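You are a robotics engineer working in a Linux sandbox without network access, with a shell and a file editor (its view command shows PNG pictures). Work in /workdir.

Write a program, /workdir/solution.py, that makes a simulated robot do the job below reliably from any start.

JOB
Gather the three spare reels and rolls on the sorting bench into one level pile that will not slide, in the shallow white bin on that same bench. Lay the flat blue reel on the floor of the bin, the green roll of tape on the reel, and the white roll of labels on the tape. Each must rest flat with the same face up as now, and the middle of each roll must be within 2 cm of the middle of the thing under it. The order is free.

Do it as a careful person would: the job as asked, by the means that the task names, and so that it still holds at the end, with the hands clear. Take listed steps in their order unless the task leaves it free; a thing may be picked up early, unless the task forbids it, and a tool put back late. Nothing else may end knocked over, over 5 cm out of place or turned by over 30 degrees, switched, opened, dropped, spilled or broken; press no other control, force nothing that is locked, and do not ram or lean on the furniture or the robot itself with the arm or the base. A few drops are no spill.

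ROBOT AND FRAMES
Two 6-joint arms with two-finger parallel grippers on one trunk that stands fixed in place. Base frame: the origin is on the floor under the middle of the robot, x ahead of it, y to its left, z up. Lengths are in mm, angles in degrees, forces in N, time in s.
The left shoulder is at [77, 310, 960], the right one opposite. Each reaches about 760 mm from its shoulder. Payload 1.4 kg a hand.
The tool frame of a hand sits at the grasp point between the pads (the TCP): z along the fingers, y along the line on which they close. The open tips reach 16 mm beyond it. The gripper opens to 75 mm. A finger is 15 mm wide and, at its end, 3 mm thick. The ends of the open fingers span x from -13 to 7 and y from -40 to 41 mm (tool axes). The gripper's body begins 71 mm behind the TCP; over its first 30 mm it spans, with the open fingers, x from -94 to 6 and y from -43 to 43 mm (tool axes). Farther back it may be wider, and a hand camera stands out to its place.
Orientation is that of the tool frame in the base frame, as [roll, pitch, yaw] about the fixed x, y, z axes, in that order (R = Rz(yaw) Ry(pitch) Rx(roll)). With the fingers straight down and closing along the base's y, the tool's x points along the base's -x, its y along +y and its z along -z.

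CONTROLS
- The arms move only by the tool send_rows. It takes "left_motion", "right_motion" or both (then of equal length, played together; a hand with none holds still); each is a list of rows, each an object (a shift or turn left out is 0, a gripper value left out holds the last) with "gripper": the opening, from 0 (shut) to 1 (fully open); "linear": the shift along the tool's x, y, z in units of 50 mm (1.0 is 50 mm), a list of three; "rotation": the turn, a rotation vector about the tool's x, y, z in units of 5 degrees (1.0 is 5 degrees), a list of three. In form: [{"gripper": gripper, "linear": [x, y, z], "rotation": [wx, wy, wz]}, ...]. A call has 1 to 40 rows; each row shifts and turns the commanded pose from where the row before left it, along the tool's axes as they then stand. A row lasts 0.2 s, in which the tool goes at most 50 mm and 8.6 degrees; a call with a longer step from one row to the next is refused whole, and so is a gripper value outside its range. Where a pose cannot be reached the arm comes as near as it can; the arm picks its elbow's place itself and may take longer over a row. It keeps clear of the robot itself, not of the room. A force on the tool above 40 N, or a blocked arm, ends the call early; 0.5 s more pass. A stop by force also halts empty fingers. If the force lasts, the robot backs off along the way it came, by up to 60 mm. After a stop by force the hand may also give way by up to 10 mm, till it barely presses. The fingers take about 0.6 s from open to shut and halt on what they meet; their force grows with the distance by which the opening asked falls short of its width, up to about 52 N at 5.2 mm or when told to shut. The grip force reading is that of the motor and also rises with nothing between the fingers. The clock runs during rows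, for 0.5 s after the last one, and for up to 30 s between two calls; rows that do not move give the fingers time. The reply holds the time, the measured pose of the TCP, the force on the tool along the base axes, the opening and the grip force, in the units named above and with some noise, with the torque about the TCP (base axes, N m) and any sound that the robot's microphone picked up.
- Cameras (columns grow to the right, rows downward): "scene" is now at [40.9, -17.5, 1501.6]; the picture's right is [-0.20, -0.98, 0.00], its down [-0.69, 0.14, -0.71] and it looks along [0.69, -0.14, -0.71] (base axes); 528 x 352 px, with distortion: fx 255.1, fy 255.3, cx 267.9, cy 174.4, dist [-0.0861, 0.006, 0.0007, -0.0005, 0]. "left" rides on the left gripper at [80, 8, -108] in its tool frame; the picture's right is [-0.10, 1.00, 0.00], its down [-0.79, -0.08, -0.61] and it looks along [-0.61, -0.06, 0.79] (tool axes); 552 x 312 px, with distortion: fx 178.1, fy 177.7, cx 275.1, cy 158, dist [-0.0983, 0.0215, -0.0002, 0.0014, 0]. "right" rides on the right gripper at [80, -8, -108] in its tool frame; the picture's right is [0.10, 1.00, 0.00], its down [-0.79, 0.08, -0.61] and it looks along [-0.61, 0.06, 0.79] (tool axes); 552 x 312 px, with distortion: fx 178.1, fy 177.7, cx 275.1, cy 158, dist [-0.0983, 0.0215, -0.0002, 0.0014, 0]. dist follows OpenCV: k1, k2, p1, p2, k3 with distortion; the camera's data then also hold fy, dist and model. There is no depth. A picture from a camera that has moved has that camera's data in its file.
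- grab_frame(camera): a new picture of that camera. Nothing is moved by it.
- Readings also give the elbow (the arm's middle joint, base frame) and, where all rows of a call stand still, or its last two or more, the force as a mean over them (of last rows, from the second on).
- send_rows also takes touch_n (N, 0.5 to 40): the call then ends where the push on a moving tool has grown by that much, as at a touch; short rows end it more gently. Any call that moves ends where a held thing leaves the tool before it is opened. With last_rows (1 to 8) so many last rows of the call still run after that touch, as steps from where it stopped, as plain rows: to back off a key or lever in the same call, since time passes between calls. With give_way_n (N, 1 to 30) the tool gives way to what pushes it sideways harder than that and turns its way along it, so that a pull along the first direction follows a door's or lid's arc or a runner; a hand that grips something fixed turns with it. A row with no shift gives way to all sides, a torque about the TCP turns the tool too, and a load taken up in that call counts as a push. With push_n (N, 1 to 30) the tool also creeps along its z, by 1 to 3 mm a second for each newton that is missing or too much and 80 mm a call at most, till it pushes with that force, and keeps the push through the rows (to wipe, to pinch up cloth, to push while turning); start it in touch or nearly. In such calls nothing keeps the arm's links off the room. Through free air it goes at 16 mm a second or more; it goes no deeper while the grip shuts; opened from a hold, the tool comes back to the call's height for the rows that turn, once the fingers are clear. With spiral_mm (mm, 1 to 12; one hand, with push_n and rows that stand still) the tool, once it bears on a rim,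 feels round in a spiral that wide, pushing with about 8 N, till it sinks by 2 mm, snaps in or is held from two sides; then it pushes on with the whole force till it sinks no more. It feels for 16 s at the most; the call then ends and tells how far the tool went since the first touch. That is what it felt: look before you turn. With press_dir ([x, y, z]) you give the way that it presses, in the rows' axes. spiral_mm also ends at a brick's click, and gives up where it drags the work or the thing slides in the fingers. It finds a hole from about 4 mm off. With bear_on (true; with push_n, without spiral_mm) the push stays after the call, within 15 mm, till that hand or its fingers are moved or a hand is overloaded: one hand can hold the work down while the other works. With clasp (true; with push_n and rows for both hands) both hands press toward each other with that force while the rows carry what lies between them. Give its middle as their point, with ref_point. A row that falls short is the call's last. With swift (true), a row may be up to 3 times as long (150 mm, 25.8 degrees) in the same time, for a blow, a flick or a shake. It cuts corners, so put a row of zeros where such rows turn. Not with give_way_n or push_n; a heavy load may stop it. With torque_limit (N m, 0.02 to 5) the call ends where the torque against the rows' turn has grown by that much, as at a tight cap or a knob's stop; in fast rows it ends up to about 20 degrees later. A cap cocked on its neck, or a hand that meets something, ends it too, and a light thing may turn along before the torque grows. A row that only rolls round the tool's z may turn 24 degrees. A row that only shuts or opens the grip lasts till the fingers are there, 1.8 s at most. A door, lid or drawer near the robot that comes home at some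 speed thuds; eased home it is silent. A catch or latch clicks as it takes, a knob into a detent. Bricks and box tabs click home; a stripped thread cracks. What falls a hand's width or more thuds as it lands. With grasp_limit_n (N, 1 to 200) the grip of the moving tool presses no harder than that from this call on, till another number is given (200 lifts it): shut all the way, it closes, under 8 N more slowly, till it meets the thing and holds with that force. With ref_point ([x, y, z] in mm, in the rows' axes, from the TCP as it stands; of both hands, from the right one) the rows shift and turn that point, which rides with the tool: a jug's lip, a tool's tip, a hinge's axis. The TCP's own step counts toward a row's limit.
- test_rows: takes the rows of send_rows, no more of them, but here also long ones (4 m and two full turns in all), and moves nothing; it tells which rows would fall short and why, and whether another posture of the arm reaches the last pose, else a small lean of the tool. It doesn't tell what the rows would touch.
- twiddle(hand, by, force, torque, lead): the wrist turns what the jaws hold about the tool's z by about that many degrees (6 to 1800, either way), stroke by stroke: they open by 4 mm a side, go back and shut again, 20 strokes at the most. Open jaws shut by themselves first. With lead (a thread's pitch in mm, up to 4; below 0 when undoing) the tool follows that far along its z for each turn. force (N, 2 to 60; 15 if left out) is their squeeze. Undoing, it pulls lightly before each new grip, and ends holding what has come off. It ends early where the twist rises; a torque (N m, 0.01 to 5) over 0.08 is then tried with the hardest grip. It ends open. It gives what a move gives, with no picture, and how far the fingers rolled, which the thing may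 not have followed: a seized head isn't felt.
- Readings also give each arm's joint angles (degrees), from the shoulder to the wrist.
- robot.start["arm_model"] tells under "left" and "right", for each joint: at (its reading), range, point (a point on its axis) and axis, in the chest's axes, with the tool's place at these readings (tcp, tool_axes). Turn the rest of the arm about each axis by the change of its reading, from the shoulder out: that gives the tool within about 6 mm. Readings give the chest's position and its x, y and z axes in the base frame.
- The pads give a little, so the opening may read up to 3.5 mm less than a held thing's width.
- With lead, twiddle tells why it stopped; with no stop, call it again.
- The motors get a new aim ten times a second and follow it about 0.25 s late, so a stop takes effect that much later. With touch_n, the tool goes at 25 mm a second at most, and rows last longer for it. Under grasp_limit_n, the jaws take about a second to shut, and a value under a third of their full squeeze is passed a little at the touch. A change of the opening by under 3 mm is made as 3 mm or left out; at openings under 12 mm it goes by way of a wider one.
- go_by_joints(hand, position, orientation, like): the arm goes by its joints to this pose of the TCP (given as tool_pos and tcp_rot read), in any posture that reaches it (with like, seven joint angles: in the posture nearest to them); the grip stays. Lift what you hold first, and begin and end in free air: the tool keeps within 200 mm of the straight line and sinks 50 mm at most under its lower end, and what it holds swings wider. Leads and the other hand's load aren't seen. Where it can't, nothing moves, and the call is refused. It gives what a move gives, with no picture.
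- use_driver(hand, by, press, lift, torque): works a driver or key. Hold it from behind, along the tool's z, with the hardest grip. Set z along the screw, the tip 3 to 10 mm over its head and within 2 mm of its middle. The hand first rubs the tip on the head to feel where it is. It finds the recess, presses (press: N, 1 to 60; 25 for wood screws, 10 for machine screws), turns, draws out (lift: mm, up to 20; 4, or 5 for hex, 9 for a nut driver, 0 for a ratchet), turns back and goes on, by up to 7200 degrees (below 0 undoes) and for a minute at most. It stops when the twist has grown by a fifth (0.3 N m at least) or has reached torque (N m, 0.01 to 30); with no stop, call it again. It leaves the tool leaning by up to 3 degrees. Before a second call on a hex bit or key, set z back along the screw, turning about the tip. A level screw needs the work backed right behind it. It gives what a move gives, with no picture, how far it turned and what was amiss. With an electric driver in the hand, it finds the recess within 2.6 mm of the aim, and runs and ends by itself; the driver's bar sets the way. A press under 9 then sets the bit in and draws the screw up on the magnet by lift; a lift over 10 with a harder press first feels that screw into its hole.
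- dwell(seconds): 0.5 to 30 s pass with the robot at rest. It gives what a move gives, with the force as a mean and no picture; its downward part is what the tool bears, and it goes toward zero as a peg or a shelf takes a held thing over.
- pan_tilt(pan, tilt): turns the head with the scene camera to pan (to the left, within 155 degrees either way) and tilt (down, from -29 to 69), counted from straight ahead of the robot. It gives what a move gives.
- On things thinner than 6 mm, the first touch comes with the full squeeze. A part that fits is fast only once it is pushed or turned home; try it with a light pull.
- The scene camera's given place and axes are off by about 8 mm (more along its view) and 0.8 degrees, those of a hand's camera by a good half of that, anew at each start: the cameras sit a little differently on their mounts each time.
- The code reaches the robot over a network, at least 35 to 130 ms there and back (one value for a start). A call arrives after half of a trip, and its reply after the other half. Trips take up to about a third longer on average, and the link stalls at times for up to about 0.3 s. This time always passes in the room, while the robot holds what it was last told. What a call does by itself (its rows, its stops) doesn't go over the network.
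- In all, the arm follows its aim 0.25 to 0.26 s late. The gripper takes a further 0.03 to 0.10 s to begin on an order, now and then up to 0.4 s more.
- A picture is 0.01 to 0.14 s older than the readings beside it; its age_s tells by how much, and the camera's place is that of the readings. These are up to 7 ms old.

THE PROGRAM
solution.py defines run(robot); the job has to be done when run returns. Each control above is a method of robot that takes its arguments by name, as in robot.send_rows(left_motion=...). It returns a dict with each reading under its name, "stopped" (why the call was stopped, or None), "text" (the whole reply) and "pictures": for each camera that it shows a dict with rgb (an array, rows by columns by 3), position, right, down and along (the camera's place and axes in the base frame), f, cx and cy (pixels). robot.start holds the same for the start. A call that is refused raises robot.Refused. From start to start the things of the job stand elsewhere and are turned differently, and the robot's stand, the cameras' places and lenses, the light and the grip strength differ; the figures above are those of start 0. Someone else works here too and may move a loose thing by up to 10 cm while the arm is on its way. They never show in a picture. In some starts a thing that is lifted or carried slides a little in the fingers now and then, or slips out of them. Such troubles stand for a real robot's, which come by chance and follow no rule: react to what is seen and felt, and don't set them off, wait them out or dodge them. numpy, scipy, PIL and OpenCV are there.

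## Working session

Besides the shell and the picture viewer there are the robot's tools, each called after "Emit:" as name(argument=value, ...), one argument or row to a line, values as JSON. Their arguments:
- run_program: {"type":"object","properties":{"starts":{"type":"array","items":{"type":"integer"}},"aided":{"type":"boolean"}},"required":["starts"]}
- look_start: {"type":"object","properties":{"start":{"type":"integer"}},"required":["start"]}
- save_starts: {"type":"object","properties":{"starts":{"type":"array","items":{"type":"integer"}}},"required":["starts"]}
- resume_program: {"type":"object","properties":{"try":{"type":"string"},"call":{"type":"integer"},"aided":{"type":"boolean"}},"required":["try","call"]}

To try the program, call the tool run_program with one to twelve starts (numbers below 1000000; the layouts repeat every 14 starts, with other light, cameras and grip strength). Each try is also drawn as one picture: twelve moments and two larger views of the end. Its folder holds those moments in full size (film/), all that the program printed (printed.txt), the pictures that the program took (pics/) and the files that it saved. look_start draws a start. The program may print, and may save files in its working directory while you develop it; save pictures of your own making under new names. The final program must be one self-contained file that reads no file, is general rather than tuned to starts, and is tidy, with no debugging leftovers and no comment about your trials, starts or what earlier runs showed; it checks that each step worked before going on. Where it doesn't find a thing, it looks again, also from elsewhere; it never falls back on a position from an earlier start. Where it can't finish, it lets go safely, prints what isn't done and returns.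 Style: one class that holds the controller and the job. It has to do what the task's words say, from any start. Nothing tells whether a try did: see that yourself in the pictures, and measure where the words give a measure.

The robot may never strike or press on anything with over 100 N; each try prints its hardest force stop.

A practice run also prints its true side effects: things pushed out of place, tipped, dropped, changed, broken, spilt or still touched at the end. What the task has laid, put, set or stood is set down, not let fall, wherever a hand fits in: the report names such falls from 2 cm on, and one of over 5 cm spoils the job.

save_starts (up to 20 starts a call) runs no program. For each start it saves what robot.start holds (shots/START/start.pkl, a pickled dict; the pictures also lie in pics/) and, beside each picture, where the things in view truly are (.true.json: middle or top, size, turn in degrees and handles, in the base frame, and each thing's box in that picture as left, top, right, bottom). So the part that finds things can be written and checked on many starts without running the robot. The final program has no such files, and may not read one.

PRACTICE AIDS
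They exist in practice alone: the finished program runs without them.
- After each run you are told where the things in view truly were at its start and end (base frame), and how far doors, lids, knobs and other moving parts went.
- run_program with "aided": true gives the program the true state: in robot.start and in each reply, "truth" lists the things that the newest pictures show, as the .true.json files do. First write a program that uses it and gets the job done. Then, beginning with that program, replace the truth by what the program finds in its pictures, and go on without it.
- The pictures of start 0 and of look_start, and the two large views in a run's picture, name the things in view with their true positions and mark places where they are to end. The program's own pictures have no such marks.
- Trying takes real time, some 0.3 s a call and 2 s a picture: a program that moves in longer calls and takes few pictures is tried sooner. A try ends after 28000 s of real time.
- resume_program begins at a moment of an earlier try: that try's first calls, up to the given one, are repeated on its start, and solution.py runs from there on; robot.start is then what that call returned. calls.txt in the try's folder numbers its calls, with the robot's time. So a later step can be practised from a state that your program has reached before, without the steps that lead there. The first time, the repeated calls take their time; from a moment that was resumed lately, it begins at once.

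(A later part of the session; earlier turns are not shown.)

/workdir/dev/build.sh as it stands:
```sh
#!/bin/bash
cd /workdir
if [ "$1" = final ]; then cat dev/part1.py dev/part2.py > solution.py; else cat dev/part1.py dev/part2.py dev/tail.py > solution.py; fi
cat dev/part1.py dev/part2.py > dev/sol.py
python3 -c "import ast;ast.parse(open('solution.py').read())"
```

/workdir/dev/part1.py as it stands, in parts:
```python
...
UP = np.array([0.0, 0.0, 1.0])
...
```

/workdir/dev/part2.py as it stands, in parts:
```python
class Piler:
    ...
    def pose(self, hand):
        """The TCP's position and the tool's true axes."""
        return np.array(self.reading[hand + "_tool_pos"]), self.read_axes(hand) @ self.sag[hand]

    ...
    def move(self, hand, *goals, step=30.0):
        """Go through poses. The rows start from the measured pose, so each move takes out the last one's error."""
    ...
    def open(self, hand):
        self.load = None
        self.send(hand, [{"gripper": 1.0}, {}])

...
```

```bash
cd /workdir && cat dev/part2.py
```

```text
class Piler:
    """The controller and the job.

    Places on the bench are kept in the head camera's frame; drift[hand] turns them into that hand's frame.
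    A step that fails raises RuntimeError, after which the bench is surveyed anew.
    """

    def __init__(self, robot):
        self.robot = robot
        self.reading = robot.start
        self.sag = {hand: np.eye(3) for hand in SIDE}
        self.mount = {hand: np.zeros(3) for hand in SIDE}
        self.drift = {hand: np.zeros(3) for hand in SIDE}
        self.fixtures = None
        self.bin = None
        self.tops = {}
        self.decoys = []
        self.pile = []
        self.load = None

    # ------------------------------------------------------------ moving

    def read_axes(self, hand):
        return Rotation.from_euler("xyz", self.reading[hand + "_tcp_rot"], degrees=True).as_matrix()

    def pose(self, hand):
        """The TCP's position and the tool's true axes."""
        return np.array(self.reading[hand + "_tool_pos"]), self.read_axes(hand) @ self.sag[hand]

    def within_reach(self, hand, position, axes):
        """The pose, drawn toward the arm as far as is needed to reach it with a bent elbow."""
        bearing, distance, height = to_polar(hand, position)
        for nearer in np.arange(distance, 200, -4.0):
            point = from_polar(hand, bearing, nearer, height)
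            if stretch(hand, point, axes @ self.sag[hand].T) < EASY_STRETCH:
                return point, axes
        return position, axes

    def gap(self, hand):
        return self.reading[hand + "_finger_gap"]

    def send(self, hand, rows, **options):
        self.reading = self.robot.send_rows(**{hand + "_motion": rows}, **options)
        if self.load and self.gap(self.load.hand) < 2 * THINGS[self.load.kind].radius - 16:
            kind, self.load = self.load.kind, None
            raise RuntimeError(f"the {THINGS[kind].name} slipped out of the fingers")
        if self.reading["stopped"]:
            raise RuntimeError(f"the {hand} arm was stopped: {self.reading['stopped']}")

    def move(self, hand, *goals, step=30.0):
        """Go through poses. The rows start from the measured pose, so each move takes out the last one's error."""
        rows, (position, axes), sag = [], self.pose(hand), self.sag[hand]
        for goal in goals:
            for next_position, next_axes in sweep(hand, (position, axes), goal, step):
                rotation = Rotation.from_matrix(sag @ axes.T @ next_axes @ sag.T).as_rotvec(degrees=True)
                rows.append({"linear": (sag @ axes.T @ (next_position - position) / 50).tolist(),
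                             "rotation": (rotation / 5).tolist()})
                position, axes = next_position, next_axes
        rows.append({"linear": [0, 0, 0]})
        for first in range(0, len(rows), 40):
            self.send(hand, rows[first:first + 40])

    def settle(self, hand, position, axes, tolerance, step=15.0):
        """Move until the pose reads within a tolerance along, across and above the tool's heading."""
        for _ in range(5):
            self.move(hand, (position, axes), step=step)
            if np.all(np.abs(heading_frame(axes) @ (self.pose(hand)[0] - position)) <= tolerance):
                return

    def rise(self, hand, height):
        """Go up till the TCP reads about as high as asked."""
        position, axes = self.pose(hand)
        for _ in range(4):
            if self.pose(hand)[0][2] < height - 6:
                self.move(hand, self.within_reach(hand, np.append(position[:2], height), axes), step=20.0)

    def travel(self, hand, position, axes):
        """Go up, across and down, no higher than it takes to clear everything on the way."""
        start, start_axes = self.pose(hand)
        body = hand_points(OPENING)
        if self.load:
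            body = np.vstack([body, self.load.centre + rim_points(self.load.kind) @ self.load.axes.T])
        for height in np.arange(min(start[2], position[2]), 1080, 8.0):
            first, last = (self.within_reach(hand, np.append(point[:2], max(point[2], height)), frame)
                           for point, frame in ((start, start_axes), (position, axes)))
            points = np.vstack([point + body @ frame.T for point, frame in [first] + sweep(hand, first, last, 15.0)])
            if points[:, 2].min() > BENCH + 24 and self.clearance(points - self.drift[hand], self.tops) > 22:
                break
        self.rise(hand, first[0][2])
        self.move(hand, last, self.within_reach(hand, position, axes), step=25.0 if self.load else 40.0)

    def open(self, hand):
        self.load = None
        self.send(hand, [{"gripper": 1.0}, {}])

    def park(self, hand):
        """Take a hand up and aside, out of the head camera's view."""
        bearing = 70 * SIDE[hand]
        goal = from_polar(hand, bearing, 270.0, 1040.0)
        if np.linalg.norm(self.pose(hand)[0] - goal) > 30:
            self.rise(hand, 1010.0)
            self.move(hand, (goal, attitude(bearing, 20)), step=40.0)

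    # ------------------------------------------------------------ seeing

    def head_view(self, pan):
        self.reading = self.robot.pan_tilt(pan=pan, tilt=52)
        return make_view(self.robot.grab_frame(camera="scene")["pictures"]["scene"])

    def hand_view(self, hand, calibrate=False):
        """A hand's picture, placed by the fingers in it and by the tool's true axes."""
        view = make_view(self.robot.grab_frame(camera=hand)["pictures"][hand])
        position, axes = self.pose(hand)
        as_read = self.read_axes(hand)
        view.origin, view.axes = (view.origin - position) @ as_read, view.axes @ as_read
        if calibrate:
            fingers = find_fingers(view, self.gap(hand))
            if fingers.quality > 0.6:
                self.mount[hand] = -fingers.centre
        view.origin = view.origin + self.mount[hand]
        for side in (1, -1):
            hide(view, finger_points(self.gap(hand), side))
        view.origin, view.axes = position + axes @ view.origin, view.axes @ axes.T
        return view

    def level_by(self, hand, fit):
        """Learn the arm's sag from something that lies level, and return where that then is."""
        position, axes = self.pose(hand)
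        righting = turn_between(fit.axes[:, 2], UP)
        self.sag[hand] = self.read_axes(hand).T @ righting @ axes
        return position + righting @ (fit.centre - position)

    def sight(self, hand, view, kind, top, leeway):
        """Find a thing that lies flat about an expected top, in the hand's frame."""
        fits = find_round(view, kind, top[:2] - leeway, top[:2] + leeway, top[2], [15, 15, 12, 5, 5, 0.1])
        fits.append(fit_outline(view, partial(round_outline, kind), top, np.eye(3), [10, 10, 10, 5, 5, 0.1], 12.0))
        fit = max(fits, key=lambda fit: fit.quality)
        if fit.quality < 0.5:
            raise RuntimeError(f"the {THINGS[kind].name} is not where it was")
        if angle_between(fit.axes[:, 2], UP) > 9:
            raise RuntimeError(f"the {THINGS[kind].name} does not lie flat")
        return self.level_by(hand, fit)

    def track(self, hand, kind, top):
        """Measure again, from close by, a thing that was just sighted."""
        fit = fit_outline(self.hand_view(hand), partial(round_outline, kind), top, np.eye(3), [4, 4, 4, 1, 1, 0.1], 6.0)
        if fit.quality < 0.5:
            raise RuntimeError(f"the {THINGS[kind].name} has moved")
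        return self.level_by(hand, fit)

    def measure_load(self, view):
        """Find how the held thing sits in the fingers now, and mark what it hides."""
        load = self.load
        position, axes = self.pose(load.hand)
        fit = fit_outline(view, partial(round_outline, load.kind), position + axes @ load.centre, axes @ load.axes,
                          [5, 5, 5, 6, 6, 0.1], 10.0)
        if fit.quality > 0.4:
            load.centre, load.axes = (fit.centre - position) @ axes, axes.T @ fit.axes
        hide(view, position + (load.centre + rim_points(load.kind) @ load.axes.T) @ axes.T)

    def sight_bin(self, hand, view):
        """The middle of the bin's floor in the hand's frame."""
        yaw = np.degrees(np.arctan2(self.bin.axes[1, 0], self.bin.axes[0, 0]))
        middle = np.append(self.bin.centre[:2], BENCH + BIN.height) + self.drift[hand]
        middle, yaw = spot_bin(view, middle, 40.0, yaw + np.array([-4, 0, 4]))
        fit = fit_outline(view, bin_outline, middle, turn(yaw * UP), [15, 15, 6, 1.5, 1.5, 4], 14.0)
        if fit.quality < 0.45:
            raise RuntimeError("the white bin is not where it was")
        return fit.centre + (BIN.floor - BIN.height) * UP

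    def survey(self):
        """Find the bin, the pile, the loose things and whatever else stands on the bench."""
        for hand in SIDE:
            self.park(hand)
        for pan in (0, 20, -20):
            view = self.head_view(pan)
            found = find_bin(view)
            if found:
                break
        else:
            raise RuntimeError("the white bin is not to be seen")
        self.tops = {kind: self.tops[kind] + (found.centre - self.bin.centre) * [1, 1, 0] for kind in self.pile}
        self.bin = found
        while self.pile and not self.shows_pile(view):
            del self.tops[self.pile.pop()]
        for kind in ORDER[len(self.pile):]:
            self.locate(view, kind)
        hide(view, bin_points(self.bin))
        for kind, top in self.tops.items():
            hide(view, top + rim_points(kind))
        self.fixtures = map_fixtures(view)

    def shows_pile(self, view):
        """Whether the pile's top, or something that covers it, is still in its place."""
        top = self.tops[self.pile[-1]]
        return any(fit.score > 0.12 for kind in ORDER[len(self.pile) - 1:]
                   for fit in find_round(view, kind, top[:2] - 25, top[:2] + 25, top[2] + THINGS[kind].height
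                                         * (kind != self.pile[-1]), SURVEY_SPREAD))

    def locate(self, view, kind):
        """Note where a loose thing lies: on the bench, on the bin's floor or on the pile."""
        fits = find_round(view, kind, MAP_LOW, MAP_HIGH, BENCH + THINGS[kind].height, SURVEY_SPREAD)
        fit = max(fits, key=lambda fit: fit.score, default=None)
        if fit and fit.score > 0.15:
            goal, ray = self.goal(kind), fit.centre - view.origin
            raised = view.origin + ray * (goal[2] - view.origin[2]) / ray[2]
            self.tops[kind] = raised if apart(raised, goal) < 35 else self.resting(kind, fit.centre)

    # ------------------------------------------------------------ planning

    def in_bin(self, point):
        return beyond_rim(self.bin, point) < 0

    def resting(self, kind, point):
        """The top of a thing that stands at a point on the bench or on the bin's floor."""
        return np.append(point[:2], BENCH + THINGS[kind].height + BIN.floor * self.in_bin(point))

    def clearance(self, points, tops):
        """Least distance from points to the fixtures, the bin's walls and the given things."""
        solids = [(distances[map_cells(points)], BENCH + height) for distances, height in self.fixtures.solids]
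        solids.append((np.abs(beyond_rim(self.bin, points) + BIN.wall / 2) - BIN.wall / 2, BENCH + BIN.height))
        solids += [(apart(points, top) - THINGS[kind].radius, top[2]) for kind, top in tops.items()]
        return min(np.hypot(np.maximum(beside, 0), np.maximum(points[:, 2] - height, 0)).min()
                   for beside, height in solids)

    def neighbours(self, kind, top):
        """The other things that rise above the foot of one."""
        foot = top[2] - THINGS[kind].height
        return {other: at for other, at in self.tops.items() if other != kind and at[2] > foot + 8}

    def grasps(self, kind, top):
        """The cheapest way to hold a thing at a place for each hand and tilt: {(hand, tilt): (cost, heading)}."""
        body, others, best = hand_points(OPENING), self.neighbours(kind, top), {}
        rise = max(BENCH + BIN.height + 20 + THINGS[kind].height - top[2], 20) if self.in_bin(top) else 0
        for hand, tilt, swing in product(SIDE, TILTS, SWINGS):
            cost = 0.5 * (tilt / 15) ** 2 + (swing / 30) ** 2
            if cost >= best.get((hand, tilt), (np.inf,))[0]:
                continue
            heading = to_polar(hand, top + self.drift[hand])[0] + swing
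            axes, back = attitude(heading, tilt), -STAND_BACK * ahead(heading)
            position = grasp_position(kind, top, axes)
            span = max(stretch(hand, position + self.drift[hand] + shift, axes @ self.sag[hand].T)
                       for shift in (0, 0.5 * back + rise * UP))
            if span > FULL_STRETCH:
                continue
            room = self.clearance(np.vstack([position + shift + body @ axes.T for shift in (0, back)]), others)
            cost += (max(22 - room, 0) / 4) ** 2 + (max(span - EASY_STRETCH + 8, 0) / 7) ** 2
            if room > 4 and cost < best.get((hand, tilt), (np.inf,))[0]:
                best[hand, tilt] = (cost, heading)
        return best

    def free_spots(self, kind):
        """Places on the bench, between the arms, where a thing can be put down for a while."""
        grid = level_grid((360, -240), (620, 260), BENCH + THINGS[kind].height, 40.0).reshape(-1, 3)
        return [top for top in grid if self.fixtures.edge[map_cells(top)] > 70 and not self.in_bin(top)
                and self.clearance(top + rim_points(kind), self.neighbours(kind, top)) > 30]

    def goal(self, kind):
        """Where a thing's top is to be in the pile."""
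        if self.pile:
            return self.tops[self.pile[-1]] + THINGS[kind].height * UP
        return self.resting(kind, self.bin.centre)

    def plan(self, kind):
        """The next carry: straight to the pile, or first to a spot from where it gets there more easily."""
        def carries(source, target, top, further=0.0):
            return [SimpleNamespace(cost=source[key][0] + target[key][0] + further, hand=key[0], tilt=key[1],
                                    take=source[key][1], put=target[key][1], top=top, last=not further)
                    for key in source if key in target]

        here, there = self.grasps(kind, self.tops[kind]), self.grasps(kind, self.goal(kind))
        plans = carries(here, there, self.goal(kind))
        if min((plan.cost for plan in plans), default=np.inf) > 12:
            for top in self.free_spots(kind):
                between = self.grasps(kind, top)
                onward = [plan.cost for plan in carries(between, there, top)]
                if onward:
                    plans += carries(here, between, top, min(onward) + 4 + apart(top, self.tops[kind]) / 200)
        if not plans:
            raise RuntimeError(f"the {THINGS[kind].name} cannot be reached")
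        return min(plans, key=lambda plan: plan.cost)

    # ------------------------------------------------------------ handling

    def look_from_above(self, hand, kind, top, heading, tilt):
        """Go to where the hand's camera sees a thing whole, and measure it in the hand's frame."""
        axes = attitude(heading, tilt)
        self.travel(hand, grasp_position(kind, top, axes) + 90 * UP - tilt * ahead(heading), axes)
        return self.sight(hand, self.hand_view(hand, calibrate=True), kind, top, 45.0)

    def approach(self, kind):
        """Plan a carry and look at the thing with the hand that is to take it."""
        plan = self.plan(kind)
        for _ in range(3):
            hand = plan.hand
            self.park("left" if hand == "right" else "right")
            top = self.look_from_above(hand, kind, self.tops[kind] + self.drift[hand], plan.take, plan.tilt)
            if abs(top[2] - self.tops[kind][2]) > 14:
                self.tops[kind] = top - self.drift[hand]
            elif apart(top, self.tops[kind]) < 40:
                self.drift[hand][:2] = (top - self.tops[kind])[:2]
            else:
                break
            plan = self.plan(kind)
            if plan.hand == hand:
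                return plan, top
        raise RuntimeError(f"the {THINGS[kind].name} has moved")

    def pick(self, kind, plan, top):
        """Come down short of a thing, slide the fingers forward round it and close them."""
        hand, axes, back = plan.hand, attitude(plan.take, plan.tilt), -STAND_BACK * ahead(plan.take)
        self.travel(hand, grasp_position(kind, top, axes) + back + 45 * UP, axes)
        expected, top = top, self.sight(hand, self.hand_view(hand), kind, top, 25.0)
        if apart(top, expected) > 15:
            raise RuntimeError(f"the {THINGS[kind].name} has moved")
        for offset, tolerance in ((back + 25 * UP, (6, 2.5, 8)), (back, (5, 1.0, 3)), (0, (3.5, 1.5, 3))):
            for _ in range(3):
                self.settle(hand, grasp_position(kind, top, axes) + offset, axes, tolerance)
                top = self.track(hand, kind, top)
                error = heading_frame(axes) @ (grasp_position(kind, top, axes) + offset - self.pose(hand)[0])
                if np.all(np.abs(error) < 1.4 * np.array(tolerance)):
                    break
        self.send(hand, [{"gripper": 0.0}, {}], grasp_limit_n=SQUEEZE)
        if not -12 < self.gap(hand) - 2 * THINGS[kind].radius < 2:
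            raise RuntimeError(f"the fingers did not close on the {THINGS[kind].name}")
        position, axes = self.pose(hand)
        self.load = SimpleNamespace(kind=kind, hand=hand, origin=top, heading=plan.take, tilt=plan.tilt,
                                    centre=(top - position) @ axes * [1, 0, 1], axes=axes.T)
        del self.tops[kind]

    def load_pose(self, top, heading):
        """The pose that brings the held thing level, with its top at a point."""
        axes = attitude(heading, self.load.tilt)
        lean = Rotation.from_matrix(turn_between(axes @ self.load.axes[:, 2], UP)).as_rotvec(degrees=True)
        axes = turn(lean * min(1, 8 / max(np.linalg.norm(lean), 1e-6))) @ axes
        return top - axes @ self.load.centre, axes

    def set_down(self, top, heading):
        """Lower the held thing till it rests with its top at about a point, and let go."""
        hand, name = self.load.hand, THINGS[self.load.kind].name
        position, axes = self.load_pose(top, heading)
        self.move(hand, self.within_reach(hand, np.append(position[:2], self.pose(hand)[0][2]), axes))
        self.settle(hand, position + 16 * UP, axes, (3.5, 3.5, 7))
        press = 0.0
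        while press < 9 or (press < 20 and self.pose(hand)[0][2] > position[2] + 5):
            before = self.pose(hand)[0]
            self.move(hand, (before - 5 * UP, self.pose(hand)[1]))
            sunk = before[2] - self.pose(hand)[0][2]
            press = press + 5 - sunk if sunk < 2 else 0.0
            if before[2] - sunk < position[2] - 15:
                raise RuntimeError(f"the {name} finds nothing to rest on")
        self.move(hand, (self.pose(hand)[0] + 0.7 * press * UP, self.pose(hand)[1]))
        if self.pose(hand)[0][2] > position[2] + 14:
            raise RuntimeError(f"something is in the way of the {name}")
        self.open(hand)
        self.rise(hand, self.pose(hand)[0][2] + 35)

    def carry(self, kind):
        """Take a thing to the pile, or to a spot on its way there, and check how it lies."""
        plan, top = self.approach(kind)
        hand, thing = plan.hand, THINGS[kind]
        self.pick(kind, plan, top)
        target = plan.top + self.drift[hand]
        hover = max(BENCH + BIN.height + 25 + thing.height - target[2], 45) if plan.last else 30
        self.travel(hand, *self.load_pose(target + hover * UP, plan.put))
        view = self.hand_view(hand)
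        self.measure_load(view)
        if plan.last and self.pile:
            target = self.sight(hand, view, self.pile[-1], target - thing.height * UP, 45.0) + thing.height * UP
        elif plan.last:
            target = self.sight_bin(hand, view) + thing.height * UP
        else:
            target[2] = top[2]
        self.set_down(target, plan.put)
        self.tops[kind] = plan.top
        top = self.look_from_above(hand, kind, target, plan.put, plan.tilt)
        self.tops[kind] = np.append((top - self.drift[hand])[:2], plan.top[2])
        if plan.last and apart(top, target) < 12 and abs(top[2] - target[2]) < 9:
            self.pile.append(kind)

    def recover(self):
        """After a failed step: put back what is held, open the hands and take them away."""
        if self.load:
            load = self.load
            self.travel(load.hand, *self.load_pose(load.origin + 25 * UP, load.heading))
            self.set_down(load.origin, load.heading)
        for hand in SIDE:
            if self.gap(hand) < OPENING - 2:
                self.open(hand)
            self.park(hand)

    # ------------------------------------------------------------ the job

    def work(self):
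        surveyed = False
        for _ in range(14):
            if len(self.pile) == len(ORDER):
                break
            try:
                if not surveyed:
                    self.recover()
                    self.survey()
                    surveyed = True
                kind = ORDER[len(self.pile)]
                if kind not in self.tops:
                    raise RuntimeError(f"the {THINGS[kind].name} is not to be seen")
                self.carry(kind)
            except (RuntimeError, self.robot.Refused) as trouble:
                print(f"Looking again: {trouble}.")
                surveyed = False
        self.recover()
        missing = [THINGS[kind].name for kind in ORDER if kind not in self.pile]
        print("Not piled in the white bin: " + ", ".join(missing) + "." if missing else "The pile is in the white bin.")


def run(robot):
    Piler(robot).work()
```

```bash
cd /workdir && cat dev/tail.py; ls runs | tail -20
```

```text
# ======== development only
import pickle as _pk, time as _tm, traceback as _tb
_LOG = []; _TXT = []; _ST = {'depth': 0, 'truth': {}, 'pic': None, 'npic': 0}
np.set_printoptions(precision=1, suppress=True, linewidth=250)
_NM = {'reel': 'terminal reel', 'tape': 'insulating tape', 'labels': 'label roll', 'bin': 'parts bin'}
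def _say(*a): _TXT.append('  ' * _ST['depth'] + ' '.join(str(x) for x in a))
def _short(v):
    if isinstance(v, np.ndarray):
        if v.shape == (3, 3): return 'R(h%.0f t%.1f r%.1f)' % (np.degrees(np.arctan2(-v[0, 1], v[1, 1])), np.degrees(np.arccos(np.clip(-v[2, 2], -1, 1))), np.degrees(v[2, 1]))
        return str(v) if v.size < 7 else 'arr'
    if isinstance(v, SimpleNamespace):
        if hasattr(v, 'rgb'): return 'view'
        return '{' + ' '.join(f'{k}={_short(x)}' for k, x in vars(v).items()) + '}'
    if isinstance(v, (tuple, list)): return '(' + ', '.join(_short(x) for x in v) + ')'
    if isinstance(v, float): return '%.1f' % v
    return str(v)
class _Spy:
    def __init__(s, r): s.r = r; s.start = r.start; s.Refused = r.Refused; s.n = 0; s.last = r.start
    def __getattr__(s, name):
        def call(**k):
            r = getattr(s.r, name)(**k); s.n += 1
            for t in r.get('truth', []): _ST['truth'][t['name']] = t
            if name == 'grab_frame':
                _ST['npic'] += 1; _ST['pic'] = _ST['npic']
                _LOG.append(('grab', k['camera'], r, s.last, dict(_ST['truth']), _ST['npic']))
                _say('#%d PIC %d %s' % (s.n, _ST['npic'], k['camera']), *['%s%s t%s' % (a, np.array(t['centre']), t['tilt']) for a, b in _NM.items() for t in r.get('truth', []) if t['name'] == b])
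            else:
                s.last = r; _LOG.append((name, k, r))
                for h in SIDE:
                    if h + '_motion' in k:
                        _say('#%d' % s.n, 't%.1f' % r['time'], h[0], len(k[h + '_motion']), 'rows ->', np.array(r[h + '_tool_pos']), 'F', np.array(r[h + '_contact_force']), 'gap', r[h + '_finger_gap'], r[h + '_gripper_force'], r['stopped'] or '', *[x for x in r if 'reach' in x or 'sound' in x or 'heard' in x], *([r['text'][-200:]] if r['stopped'] else []))
            return r
        return call
def _trace(name):
    f = getattr(Piler, name)
    def g(self, *a, **k):
        _say(name, *[_short(x) for x in a]); _ST['depth'] += 1
        try:
            v = f(self, *a, **k)
            if v is not None: _say('=>', _short(v))
            return v
        except Exception as e:
            _say('!!', repr(e)); raise
        finally: _ST['depth'] -= 1
    setattr(Piler, name, g)
for _n in ('rise settle travel park sight track measure_load sight_bin survey plan look_from_above approach pick set_down carry recover drag search inspect hold_still').split():
    if hasattr(Piler, _n): _trace(_n)
_fit = fit_outline
def fit_outline(view, outline, centre, axes, spread, slack=8.0):
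    o = _fit(view, outline, centre, axes, spread, slack)
    what = getattr(outline, 'args', ['bin'])[0]
    _LOG.append(('fit', _ST['pic'], what, o, {k: getattr(view, k) for k in ('origin', 'axes')}, (centre, axes, spread, slack)))
    if o.quality > .4 or spread[0] in (4, 5): _say('fit', what, 'q%.2f' % o.quality, o.centre, 'moved', o.centre - centre, 'n', np.degrees(o.axes[:2, 2]), 'doubt', o.doubt[:4])
    return o
def run(robot):
    import builtins
    global print
    def print(*a): builtins.print(*a); _say('PRINT', *a)
    p = Piler(_Spy(robot))
    try: p.work()
    except Exception: builtins.print(_tb.format_exc()[-900:])
    finally:
        builtins.print('time', p.reading['time'], 'pics', _ST['npic'], 'calls', p.robot.n)
        open('trace.txt', 'w').write('\n'.join(_TXT) + '\n'); _pk.dump(_LOG, open('log.pkl', 'wb'))
002_start1
003_start1
004_start0
004_start10
004_start3
004_start5
005_start3
005_start5
006_start0
006_start10
006_start3
006_start5
```

```bash
cd /workdir && cat runs/006_start10/trace.txt | cut -c1-230 | tail -120
```

```text
    #59 t67.6 l 2 rows -> [406.4  19.6 875.4] F [ 2.4 -4.4  8.2] gap 59.5 24.9 
    #60 t68.5 l 2 rows -> [406.4  19.5 874.9] F [-0.4 -1.7  8.6] gap 59.5 24.7 
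    #61 t69.5 l 2 rows -> [406.6  19.7 875.6] F [-1.7 -0.1  4.2] gap 59.5 24.9 
    #62 t70.6 l 2 rows -> [406.8  19.2 875.4] F [ 0.1 -0.8  2.3] gap 74.7 0.1 
    rise left 910.4
      #63 t71.8 l 3 rows -> [405.   21.6 893. ] F [-1.3  0.4 -2. ] gap 74.7 0.0 
      #64 t72.7 l 2 rows -> [406.8  19.7 910.3] F [ 4.6 -3.4 -1.9] gap 74.7 0.1 
  look_from_above left tape [407.   19.6 870.6] -8.7 15
    travel left [389.1  22.3 963.4] R(h-9 t15.0 r0.0)
      rise left 910.3
      #65 t74.1 l 4 rows -> [389.   22.1 963.3] F [ 0.3  0.6 -1.9] gap 74.7 0.0 
    #66 PIC 15 left reel[409.  35. 835.] t0 tape[412.  39. 855.] t0 labels[ 519. -236.  842.] t0 bin[410.  36. 845.] t0
    fit 74.7 q0.88 [-6.5 -2.1  0.8] moved [-0.5 -0.1  0.8] n [-0.  0.] doubt [0.2 0.1 0.7 0. ]
    sight left view tape [407.   19.6 870.6] 45.0
      fit tape q0.83 [408.5  24.7 873.2] moved [-1.4 -1.9  2.6] n [-1.6  0.3] doubt [0.8 0.2 1.1 1.2]
      fit tape q0.82 [408.7  24.6 873. ] moved [ 0.2 -0.  -0.2] n [-1.8  0.4] doubt [0.8 0.2 1.1 1.2]
      fit tape q0.83 [408.5  24.7 873.2] moved [1.6 5.1 2.6] n [-1.6  0.3] doubt [0.8 0.2 1.1 1.2]
      => [406.1  25.1 872.7]
    => [406.1  25.1 872.7]
carry labels
  approach labels
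    plan labels
      => {cost=4.2 hand=right tilt=30 take=7.9 put=28.6 top=[402.2  25.7 909. ] last=True}
    park left
      rise left 1010.0
        #67 t75.6 l 4 rows -> [ 388.5   22.7 1019.8] F [-5.   5.4 -3.4] gap 74.7 0.1 
      #68 t81.1 l 25 rows -> [ 150.6  552.8 1041.7] F [1.5 1.8 1.5] gap 74.7 0.0 
    look_from_above right labels [ 520.5 -236.3  865. ] 7.9 30
      travel right [ 484.8 -241.3  945.9] R(h8 t30.0 r0.0)
        rise right 1041.1
        #69 t85.5 r 19 rows -> [ 489.3 -245.   954.5] F [ 0.1 -0.9  1.4] gap 75.0 0.1 
      #70 PIC 16 right reel[409.  35. 835.] t0 tape[412.  39. 855.] t0 labels[ 519. -236.  842.] t0 bin[410.  36. 845.] t0
      fit 75.0 q1.00 [-2.6  3.8 10.5] moved [-0.6 -0.2  2.5] n [ 0. -0.] doubt [0.2 0.1 0.6 0. ]
      sight right view labels [ 520.5 -236.3  865. ] 45.0
        fit labels q0.97 [ 524.8 -233.6  870.9] moved [-6.6 -2.2  5.9] n [-3.  -0.1] doubt [0.7 0.3 0.6 0.7]
        fit labels q0.97 [ 524.8 -233.6  870.9] moved [-0.1 -0.   0. ] n [-3.1 -0.1] doubt [0.7 0.3 0.6 0.7]
        fit labels q0.97 [ 524.8 -233.6  870.9] moved [4.3 2.7 5.9] n [-3.  -0.1] doubt [0.7 0.3 0.6 0.7]
        => [ 520.2 -233.8  869.1]
      => [ 520.2 -233.8  869.1]
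    plan labels
      => {cost=4.3 hand=right tilt=30 take=8.2 put=28.8 top=[402.2  25.7 909. ] last=True}
    => ({cost=4.3 hand=right tilt=30 take=8.2 put=28.8 top=[402.2  25.7 909. ] last=True}, [ 520.2 -233.8  869.1])
  pick labels {cost=4.3 hand=right tilt=30 take=8.2 put=28.8 top=[402.2  25.7 909. ] last=True} [ 520.2 -233.8  869.1]
    travel right [ 492.4 -237.8  904.9] R(h8 t30.0 r0.0)
      rise right 954.5
      #71 t87.0 r 4 rows -> [ 491.8 -239.   902.4] F [ 1.5 -0.3  2.5] gap 75.0 0.2 
    #72 PIC 17 right reel[409.  35. 835.] t0 tape[412.  39. 855.] t0 labels[ 519. -236.  842.] t0 bin[410.  36. 845.] t0
    sight right view labels [ 520.2 -233.8  869.1] 25.0
      fit labels q0.89 [ 521.3 -232.7  870.1] moved [2.2 0.1 1. ] n [0.2 0.1] doubt [0.7 0.3 0.4 0.7]
      fit labels q0.89 [ 521.3 -232.7  870.1] moved [ 0.  0. -0.] n [0.3 0.1] doubt [0.7 0.3 0.4 0.7]
      fit labels q0.89 [ 521.3 -232.7  870.1] moved [1.2 1.1 1. ] n [0.2 0.1] doubt [0.7 0.3 0.4 0.7]
      => [ 521.5 -232.6  870.2]
    settle right [ 493.8 -236.6  886.1] R(h8 t30.0 r0.0) (6, 2.5, 8)
      #73 t88.3 r 3 rows -> [ 493.8 -236.3  887.6] F [-0.1 -0.7  1.2] gap 75.0 0.1 
    track right labels [ 521.5 -232.6  870.2]
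      #74 PIC 18 right reel[409.  35. 835.] t0 tape[412.  39. 855.] t0 labels[ 519. -236.  842.] t0 bin[410.  36. 845.] t0
      fit labels q0.89 [ 522.  -232.6  870.1] moved [ 0.5  0.1 -0.1] n [0. 0.] doubt [0.6 0.3 0.4 0.6]
      => [ 522.  -232.5  870.1]
    settle right [ 494.3 -236.5  861. ] R(h8 t30.0 r0.0) (5, 1.0, 3)
      #75 t89.5 r 3 rows -> [ 494.6 -236.   860.2] F [ 0.3 -0.7  1.2] gap 75.0 0.0 
    track right labels [ 522.  -232.5  870.1]
      #76 PIC 19 right reel[409.  35. 835.] t0 tape[412.  39. 855.] t0 labels[ 519. -236.  842.] t0 bin[410.  36. 845.] t0
      fit labels q0.91 [ 522.6 -232.8  870.4] moved [ 0.6 -0.2  0.3] n [-0.1 -0.2] doubt [0.6 0.3 0.3 0.5]
      => [ 522.6 -232.8  870.4]
    settle right [ 516.6 -233.6  861.2] R(h8 t30.0 r0.0) (3.5, 1.5, 3)
      #77 t90.7 r 3 rows -> [ 514.8 -232.9  858.6] F [-4.6 -0.2  0.7] gap 75.0 0.1 
    track right labels [ 522.6 -232.8  870.4]
      #78 PIC 20 right reel[409.  35. 835.] t0 tape[412.  39. 855.] t0 labels[ 519. -236.  842.] t0 bin[410.  36. 845.] t0
      fit labels q0.89 [ 522.  -232.6  870.9] moved [-0.6  0.1  0.5] n [-0.  0.] doubt [0.5 0.3 0.2 0.5]
      => [ 522.  -232.6  870.9]
    #79 t92.5 r 2 rows -> [ 515.  -233.8  857.9] F [-4.4 -0.3 -0.1] gap 58.9 24.5 
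  travel right [395.7  24.8 941. ] R(h29 t29.3 r-0.0)
    rise right 913.9
      #80 t93.9 r 4 rows -> [ 511.  -234.   900.2] F [-0.1 -0.3 -3. ] gap 58.9 24.3 
      #81 t94.8 r 2 rows -> [ 514.7 -233.9  914.1] F [ 0.4 -0.7 -2.8] gap 58.9 24.6 
    #82 t98.2 r 14 rows -> [396.7  23.4 944.2] F [-2.  -3.  -2.4] gap 58.9 24.3 
  #83 PIC 21 right reel[409.  35. 835.] t0 tape[412.  39. 855.] t0 labels[403.  16. 926.] t2 bin[410.  36. 845.] t0
  measure_load view
    fit labels q0.88 [402.2  26.5 957.5] moved [-0.5 -0.4  0.2] n [-0.5  0.4] doubt [0.4 0.4 0.3 0.6]
  sight right view tape [401.9  28.3 864. ] 45.0
    fit tape q0.69 [413.5  53.  869.7] moved [ 2.6 -0.3  5.7] n [ 0.4 -2.8] doubt [1.  0.9 1.2 1.2]
    fit tape q0.65 [413.7  53.2 869.6] moved [ 0.2  0.2 -0.2] n [ 0.2 -3.1] doubt [1.  0.9 1.2 1.2]
    => [414.   49.1 868.1]
  set_down [414.   49.1 913.1] 28.8
    #84 t99.3 r 2 rows -> [409.3  43.4 947.5] F [-1.8 -2.  -0.1] gap 58.9 24.7 
    settle right [408.4  46.1 915.9] R(h29 t29.7 r-0.2) (3.5, 3.5, 7)
      #85 t100.6 r 4 rows -> [409.8  48.4 920.3] F [ 0.2 -0.4  0.4] gap 58.9 24.6 
    #86 t101.6 r 2 rows -> [409.6  49.1 916.1] F [1.1 0.  0.8] gap 58.9 24.5 
    #87 t102.5 r 2 rows -> [409.8  48.8 910.9] F [-0.9  0.3 -0.2] gap 58.9 24.4 
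    #88 t103.5 r 2 rows -> [410.4  49.9 907.6] F [1.2 1.  2.3] gap 58.9 24.7 
    #89 t104.4 r 2 rows -> [412.8  52.1 907.8] F [2.6 2.7 3.9] gap 58.9 24.8 
    #90 t105.4 r 2 rows -> [414.6  53.8 907.6] F [2.5 2.7 5.3] gap 58.9 24.1 
    #91 t106.3 r 2 rows -> [416.9  56.  907.6] F [3.3 2.4 6.2] gap 58.9 24.7 
    #92 t107.3 r 2 rows -> [418.6  56.7 907. ] F [2.8 1.2 6.7] gap 58.9 24.4 
    #93 t108.2 r 2 rows -> [420.9  58.8 906.8] F [1.9 2.3 8.7] gap 58.9 24.2 
    #94 t109.2 r 2 rows -> [416.8  54.1 907. ] F [-3.9 -4.4  2. ] gap 58.9 23.9 
    #95 t110.7 r 2 rows -> [417.6  53.4 907.8] F [-1.4 -1.4 -0.7] gap 75.0 0.0 
    rise right 942.8
      #96 t111.9 r 3 rows -> [411.7  50.5 923.9] F [-1.6 -1.5 -2.8] gap 75.0 0.2 
      #97 t113.0 r 3 rows -> [416.3  53.9 938.9] F [-1.  -1.3 -2.3] gap 75.0 0.1 
  look_from_above right labels [414.   49.1 913.1] 28.8 30
    travel right [382.5  31.8 994. ] R(h29 t30.0 r0.0)
      rise right 954.9
        #98 t114.0 r 2 rows -> [417.   54.4 956.6] F [ 0.5 -0.7 -2.1] gap 75.0 0.0 
      #99 t115.3 r 4 rows -> [ 386.7   33.6 1000.4] F [3.3 3.3 0.2] gap 75.0 0.0 
    #100 PIC 22 right reel[409.  35. 835.] t0 tape[412.  40. 855.] t0 labels[424.  48. 887.] t0 bin[410.  36. 845.] t0
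    fit 75.0 q0.94 [-2.8  3.7 10.6] moved [-0.8 -0.3  2.6] n [ 0. -0.] doubt [0.2 0.1 0.6 0. ]
    sight right view labels [414.   49.1 913.1] 45.0
      fit labels q0.86 [422.   53.8 917.9] moved [-13.    1.7   4.8] n [0.3 2.1] doubt [0.7 0.5 0.7 0.8]
      fit labels q0.86 [421.9  53.8 918. ] moved [-0.1 -0.   0.1] n [0.3 2.2] doubt [0.7 0.5 0.7 0.8]
      fit labels q0.86 [421.9  53.8 918.1] moved [7.8 4.6 4.9] n [0.2 2.1] doubt [0.7 0.5 0.7 0.8]
      => [422.3  57.  919. ]
    => [422.3  57.  919. ]
recover
  park left
  park right
    rise right 1010.0
      #101 t116.4 r 2 rows -> [ 382.9   30.3 1004.4] F [ 0.4 -1.7 -2.4] gap 75.0 0.1 
    #102 t122.0 r 25 rows -> [ 151.  -553.3 1038.3] F [ 2.1 -0.9  1.7] gap 75.0 0.0 
PRINT The pile is in the white bin.
```

```bash
cd /workdir && for s in 0 3 5 10; do echo "== $s"; awk '/set_down/{p=1} /look_from_above/{p=0} p' runs/006_start$s/trace.txt | grep -v rise | sed 's/^ *//' | cut -c1-90 | sed 's/rows -> //; s/gap.*//' ; done | head -150
```

```text
== 0
set_down [470.7 141.6 839.3] -21.1
#31 t50.0 l 2 [463.9 144.9 870.5] F [ 4.6 -1.7  0.1] 
settle left [464.3 144.4 854. ] R(h-21 t14.2 r0.7) (3.5, 3.5, 7)
#32 t51.2 l 3 [466.7 143.  864.7] F [0.9 0.5 0.8] 
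#33 t52.2 l 2 [463.8 144.8 853.5] F [-3.7  1.9  0.1] 
#34 t53.2 l 2 [464.  144.4 848.9] F [ 1.2 -0.8  0.7] 
#35 t54.2 l 2 [463.7 144.1 845.3] F [-1.8  1.5  0.8] 
#36 t55.2 l 2 [463.2 144.7 839.2] F [0.4 0.2 0.9] 
#37 t56.2 l 2 [464.4 144.2 835.5] F [0.1 0.  1. ] 
#38 t57.1 l 2 [464.4 144.1 835.3] F [ 1.8 -1.2  4.3] 
#39 t58.1 l 2 [464.6 144.2 835.1] F [ 3.4 -1.6  7.7] 
#40 t59.1 l 2 [464.7 144.3 835.3] F [-1.1  0.7  3.7] 
#41 t60.4 l 2 [465.5 144.1 835. ] F [0.9 0.9 3. ] 
#42 t61.5 l 3 [460.5 145.5 853. ] F [ 4.2 -1.2 -2. ] 
#43 t62.6 l 2 [466.8 144.1 870.4] F [ 0.9  0.  -2.4] 
set_down [ 630.4 -109.   837. ] 2.7
#71 t98.8 r 2 [ 581.6 -125.9  917.4] F [ 8.2  4.  -0.3] 
settle right [ 623.1 -108.9  860.2] R(h3 t30.8 r-2.1) (3.5, 3.5, 7)
#72 t100.7 r 6 [ 618.  -109.9  862. ] F [-1.1 -1.4  0.4] 
#73 t101.7 r 2 [ 630.1 -106.   872.3] F [ 3.7  0.1 -0.4] 
#74 t102.7 r 2 [ 622.  -109.9  854.7] F [-1.7 -1.  -1.7] 
#75 t103.7 r 2 [ 621.8 -109.9  851. ] F [-9.1 -3.4 -2.1] 
#76 t104.8 r 2 [ 623.3 -108.8  847.7] F [-2.1 -0.9 -0.8] 
#77 t105.8 r 2 [ 624.  -108.6  847.4] F [1.6 0.5 0.6] 
#78 t106.7 r 2 [ 625.5 -108.   846.6] F [2.7 0.2 2.1] 
#79 t107.7 r 2 [ 627.2 -107.2  846.2] F [3.  0.9 2.2] 
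#80 t108.7 r 2 [ 625.3 -108.1  847.9] F [1.9 0.1 0.7] 
#81 t109.9 r 2 [ 625.5 -108.1  847.8] F [ 0.7  0.9 -0.1] 
#82 t111.3 r 4 [ 595.4 -118.8  863.3] F [ 1.   0.4 -3.7] 
#83 t112.3 r 2 [ 601.1 -115.4  893.1] F [-0.1 -0.8 -2.2] 
set_down [ 630.7 -116.1  855.1] 4.2
#101 t130.4 r 3 [ 622.5 -119.6  912.4] F [7.5 3.1 0.7] 
settle right [ 623.1 -120.8  873.5] R(h4 t48.0 r-0.0) (3.5, 3.5, 7)
#102 t131.9 r 4 [ 625.1 -120.9  883.4] F [4.3 2.4 0.9] 
#103 t132.9 r 2 [ 623.1 -122.1  876.3] F [-6.  -1.7 -0.2] 
#104 t133.8 r 2 [ 623.9 -122.   876.9] F [-2.3 -0.1  0.5] 
#105 t135.0 r 2 [ 623.8 -122.1  873.6] F [-0.5 -0.8  1. ] 
#106 t136.0 r 2 [ 623.8 -122.6  868.4] F [-0.4  0.1  1.5] 
#107 t137.0 r 2 [ 623.8 -122.2  863.1] F [-0.5 -1.1  1.9] 
#108 t138.0 r 2 [ 624.6 -122.   858.5] F [-0.5  0.3  1.1] 
#109 t139.0 r 2 [ 626.9 -121.3  857.6] F [-1.4  0.5  3.1] 
#110 t140.0 r 2 [ 628.9 -120.9  857.4] F [-1.2 -0.5  3.3] 
#111 t141.0 r 2 [ 631.8 -119.7  857.8] F [1.9 1.4 4. ] 
#112 t142.0 r 2 [ 631.7 -119.9  858. ] F [-4.  -0.5 -0.2] 
#113 t143.2 r 2 [ 629.5 -120.2  856.4] F [-3.6  0.3  0.6] 
#114 t144.4 r 3 [ 623.  -122.9  866.3] F [-1.3 -0.6 -2.1] 
#115 t145.6 r 3 [ 630.7 -119.5  894.6] F [ 2.4  1.3 -1.9] 
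set_down [ 636.3 -119.4  901.4] 17.9
#135 t165.2 r 2 [ 612.7 -124.4  959.4] F [-4.6 -1.9 -1.8] 
settle right [ 630.6 -120.7  907.1] R(h18 t40.5 r-0.4) (3.5, 3.5, 7)
#136 t166.8 r 5 [ 629.8 -120.5  911. ] F [0.  0.4 0.6] 
#137 t167.8 r 2 [ 630.5 -121.5  907.8] F [-0.3  0.4  1.4] 
#138 t168.8 r 2 [ 630.7 -121.3  902.6] F [-0.2  0.5  1. ] 
#139 t169.8 r 2 [ 630.4 -121.6  895.9] F [0.  0.3 0.5] 
#140 t170.8 r 2 [ 630.9 -121.7  892.4] F [0.7 0.3 1.7] 
#141 t171.8 r 2 [ 634.7 -120.3  891.9] F [-7.6 -2.2  0. ] 
#142 t172.8 r 2 [ 635.6 -120.2  892.4] F [4.5 1.6 3.8] 
#143 t173.8 r 2 [ 635.5 -120.1  892.3] F [-7.8 -2.4 -1.4] 
#144 t175.0 r 2 [ 635.2 -120.2  892.1] F [-7.  -1.8 -0.8] 
#145 t176.3 r 3 [ 624.7 -122.5  909.5] F [-5.4 -2.5 -2.5] 
#146 t177.3 r 2 [ 627.6 -122.1  925.9] F [-1.5 -0.4 -3.4] 
== 3
set_down [ 580.5 -188.3  841.6] -3.0
#23 t32.8 r 2 [ 544.6 -193.5  916.4] F [7.1 1.3 0.8] 
settle right [ 578.1 -187.4  855.5] R(h-3 t17.6 r-0.8) (3.5, 3.5, 7)
#24 t34.5 r 6 [ 576.2 -190.2  865.5] F [-4.3  0.2 -0.1] 
#25 t35.5 r 2 [ 580.8 -188.6  857. ] F [-3.  -1.3 -0.1] 
#26 t36.5 r 2 [ 581.9 -187.6  854.6] F [-3.4 -0.7 -0.3] 
#27 t37.6 r 2 [ 582.  -187.6  851.5] F [-0.5 -0.6  0.1] 
#28 t38.6 r 2 [ 582.1 -187.4  846.4] F [-1.7 -0.5  1.4] 
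#29 t39.6 r 2 [ 582.9 -187.1  841.3] F [-0.8  0.5  0.9] 
#30 t40.6 r 2 [ 585.2 -187.2  840.7] F [5.6 1.5 3.9] 
#31 t41.6 r 2 [ 585.1 -187.2  840.4] F [6.8 1.5 6.1] 
#32 t42.6 r 2 [ 585.4 -187.3  840.7] F [ 0.2 -0.2  1.9] 
#33 t43.8 r 2 [ 585.2 -187.5  840.2] F [-0.2 -0.1  1.9] 
#34 t45.2 r 4 [ 566.3 -192.3  862.9] F [6.5 1.3 0.4] 
#35 t46.2 r 2 [ 562.  -193.2  869.9] F [ 4.1  0.8 -1.2] 
set_down [ 586.3 -190.   858.9] 12.2
#55 t65.5 r 2 [ 571.4 -191.1  921.4] F [-2.7 -0.7 -1.2] 
settle right [ 585.1 -190.   875.8] R(h12 t25.6 r-0.1) (3.5, 3.5, 7)
#56 t67.1 r 5 [ 584.6 -191.3  885.7] F [-0.9  0.   1. ] 
#57 t68.1 r 2 [ 584.9 -190.8  874.8] F [-2.4 -0.8  0.3] 
#58 t69.1 r 2 [ 585.4 -191.1  870.2] F [4.2 1.3 1.6] 
#59 t70.1 r 2 [ 586.3 -190.8  866.5] F [ 0.7 -0.6  1.2] 
#60 t71.1 r 2 [ 587.5 -190.4  862.8] F [2.3 1.1 1.6] 
#61 t72.1 r 2 [ 587.5 -190.1  862.5] F [7.  1.3 5.4] 
#62 t73.2 r 2 [ 588.  -190.4  862.3] F [8.6 2.  6.7] 
#63 t74.2 r 2 [ 587.9 -190.7  862.6] F [-3.4  0.2  2. ] 
#64 t75.4 r 2 [ 587.2 -191.   858.5] F [-5.  -1.4  0.8] 
#65 t76.6 r 3 [ 584.4 -191.5  885.5] F [-6.6 -0.8 -1.5] 
#66 t77.6 r 2 [ 586.  -191.1  888.7] F [-4.2 -1.6 -1.4] 
set_down [ 587.8 -187.7  905.9] 12.5
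#85 t97.9 r 2 [ 581.7 -187.4  946. ] F [1.7 0.9 0.7] 
settle right [ 580.3 -189.2  910.9] R(h12 t29.6 r0.1) (3.5, 3.5, 7)
#86 t99.3 r 4 [ 576.8 -189.6  902.9] F [ 7.   1.9 -0.5] 
#87 t100.3 r 2 [ 579.9 -189.   910.3] F [ 0.9  0.5 -2.9] 
#88 t101.3 r 2 [ 580.1 -188.8  906.9] F [6.1 2.1 0.2] 
#89 t102.3 r 2 [ 579.4 -189.   901.8] F [ 6.9  2.1 -0.4] 
#90 t103.3 r 2 [ 579.5 -189.   898.4] F [7.9 0.9 0.7] 
#91 t104.3 r 2 [ 580.7 -188.3  895.4] F [7.3 2.1 0.4] 
#92 t105.3 r 2 [ 582.6 -188.3  895.2] F [6.1 2.3 1.6] 
#93 t106.3 r 2 [ 583.9 -187.8  895.1] F [8.3 1.2 2.6] 
#94 t107.3 r 2 [ 584.  -187.7  895.4] F [ 2.   0.2 -0.7] 
#95 t108.5 r 2 [ 583.9 -187.9  895.4] F [4.8 1.4 0.2] 
#96 t109.7 r 3 [ 582.6 -188.1  924.6] F [ 1.5  0.2 -1.8] 
== 5
set_down [436.4 -68.2 843.2] -74.5
#25 t36.1 l 2 [432.1 -62.  927.2] F [ 2.9 -3.6  0.6] 
settle left [434.5 -63.3 862.1] R(h-75 t24.3 r0.1) (3.5, 3.5, 7)
#26 t37.9 l 6 [433.3 -62.9 870. ] F [0.2 0.8 1.5] 
#27 t38.9 l 2 [433.6 -62.8 861.9] F [-0.1 -0.5  1.5] 
#28 t39.8 l 2 [433.7 -62.9 856.8] F [ 0.7 -0.5  0.8] 
#29 t40.8 l 2 [433.7 -63.  851.9] F [ 1.3 -1.3  2.1] 
#30 t41.8 l 2 [433.8 -62.8 847.6] F [ 0.1 -0.4  1.5] 
#31 t42.8 l 2 [434.6 -64.7 846.1] F [ 1.3 -2.1  3.2] 
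#32 t43.7 l 2 [435.5 -65.8 845.9] F [ 0.5 -1.2  3.8] 
#33 t44.7 l 2 [435.7 -66.3 845.5] F [ 2.5 -2.4  7.2] 
#34 t45.7 l 2 [435.3 -67.1 846.2] F [ 4.2 -4.9  3.3] 
#35 t46.9 l 2 [435.6 -66.6 845.7] F [ 0.2 -0.5  1.5] 
#36 t48.0 l 3 [432.  -62.2 863.9] F [-1.7  1.5 -2. ] 
#37 t49.0 l 2 [437.7 -65.8 878. ] F [ 6.5 -5.5 -0.6] 
set_down [436.4 -71.5 860.8] -59.9
#56 t70.0 l 2 [425.9 -63.  923.2] F [-7.9  7.6 -2.6] 
settle left [430.9 -63.2 877.4] R(h-60 t24.0 r-0.4) (3.5, 3.5, 7)
#57 t71.6 l 5 [431.4 -63.1 878.6] F [ 6.2 -4.8  1.1] 
#58 t72.5 l 2 [432.9 -64.  877.2] F [-0.3  0.1  1.2] 
#59 t73.5 l 2 [431.5 -63.1 870.8] F [-0.6  0.   1.3] 
#60 t74.5 l 2 [431.9 -63.8 867.7] F [ 3.6 -2.9  1.8] 
#61 t75.5 l 2 [433.  -64.  864.4] F [-0.8 -0.9  1.9] 
#62 t76.4 l 2 [434.3 -65.7 864.2] F [ 1.2 -1.1  2.8] 
#63 t77.5 l 2 [435.3 -67.1 863.8] F [ 3.3 -4.1  5.2] 
#64 t78.4 l 2 [435.3 -67.2 864. ] F [-1.4  0.7  3.1] 
#65 t79.6 l 2 [435.2 -67.2 863.5] F [-1.2  2.   1.1] 
#66 t80.7 l 3 [431.3 -63.7 886.4] F [-7.2  6.2 -1.6] 
#67 t81.7 l 2 [435.2 -66.7 895.6] F [ 1.5 -1.1 -0.5] 
set_down [432.5 -80.8 910.6] 30.3
#88 t109.0 r 2 [431.5 -81.5 942.8] F [ 5.7  2.6 -0.9] 
settle right [429.2 -83.2 916.8] R(h30 t12.8 r0.8) (3.5, 3.5, 7)
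#89 t110.2 r 3 [427.9 -82.7 918. ] F [ 5.6  2.3 -0.4] 
#90 t111.2 r 2 [427.4 -83.2 912.7] F [ 5.3  3.5 -0.5] 
#91 t112.2 r 2 [427.1 -82.9 909.5] F [ 8.8  3.7 -0.1] 
#92 t113.2 r 2 [428.3 -82.7 905.1] F [4.3 3.5 0.3] 
#93 t114.1 r 2 [427.4 -82.9 901.1] F [4.7 2.1 0.2] 
#94 t115.1 r 2 [427.3 -82.7 900.8] F [6.6 4.2 3.9] 
#95 t116.1 r 2 [427.4 -83.  900.7] F [6.8 4.4 5.8] 
#96 t117.0 r 2 [427.4 -83.  900.9] F [-0.2  0.3  1. ] 
#97 t118.2 r 2 [428.8 -82.  900.9] F [2.9 1.4 0.8] 
#98 t119.4 r 3 [428.  -83.1 930.8] F [-0.9 -0.4 -1.4] 
== 10
```

```bash
cd /workdir && python3 - <<'E'
p='dev/part2.py'; s=open(p).read()
old=s[s.index("        press = 0.0\n        while press < 9"):s.index("        self.move(hand, (self.pose(hand)[0] + 0.7 * press")]
new='''        press, sinking = 0.0, False
        while press < (3 if sinking and self.pose(hand)[0][2] < position[2] + 10 else 14):
            before = self.pose(hand)[0]
            self.move(hand, (before - 5 * UP, self.pose(hand)[1]))
            sunk = before[2] - self.pose(hand)[0][2]
            press, sinking = (press + 5 - sunk, sinking) if sunk < 1.5 else (0.0, True)
            if before[2] - sunk < position[2] - 15:
                raise RuntimeError(f"the {name} finds nothing to rest on")
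'''
s=s.replace(old,new); open(p,'w').write(s)
E
dev/build.sh
```

```text
(no output)
```

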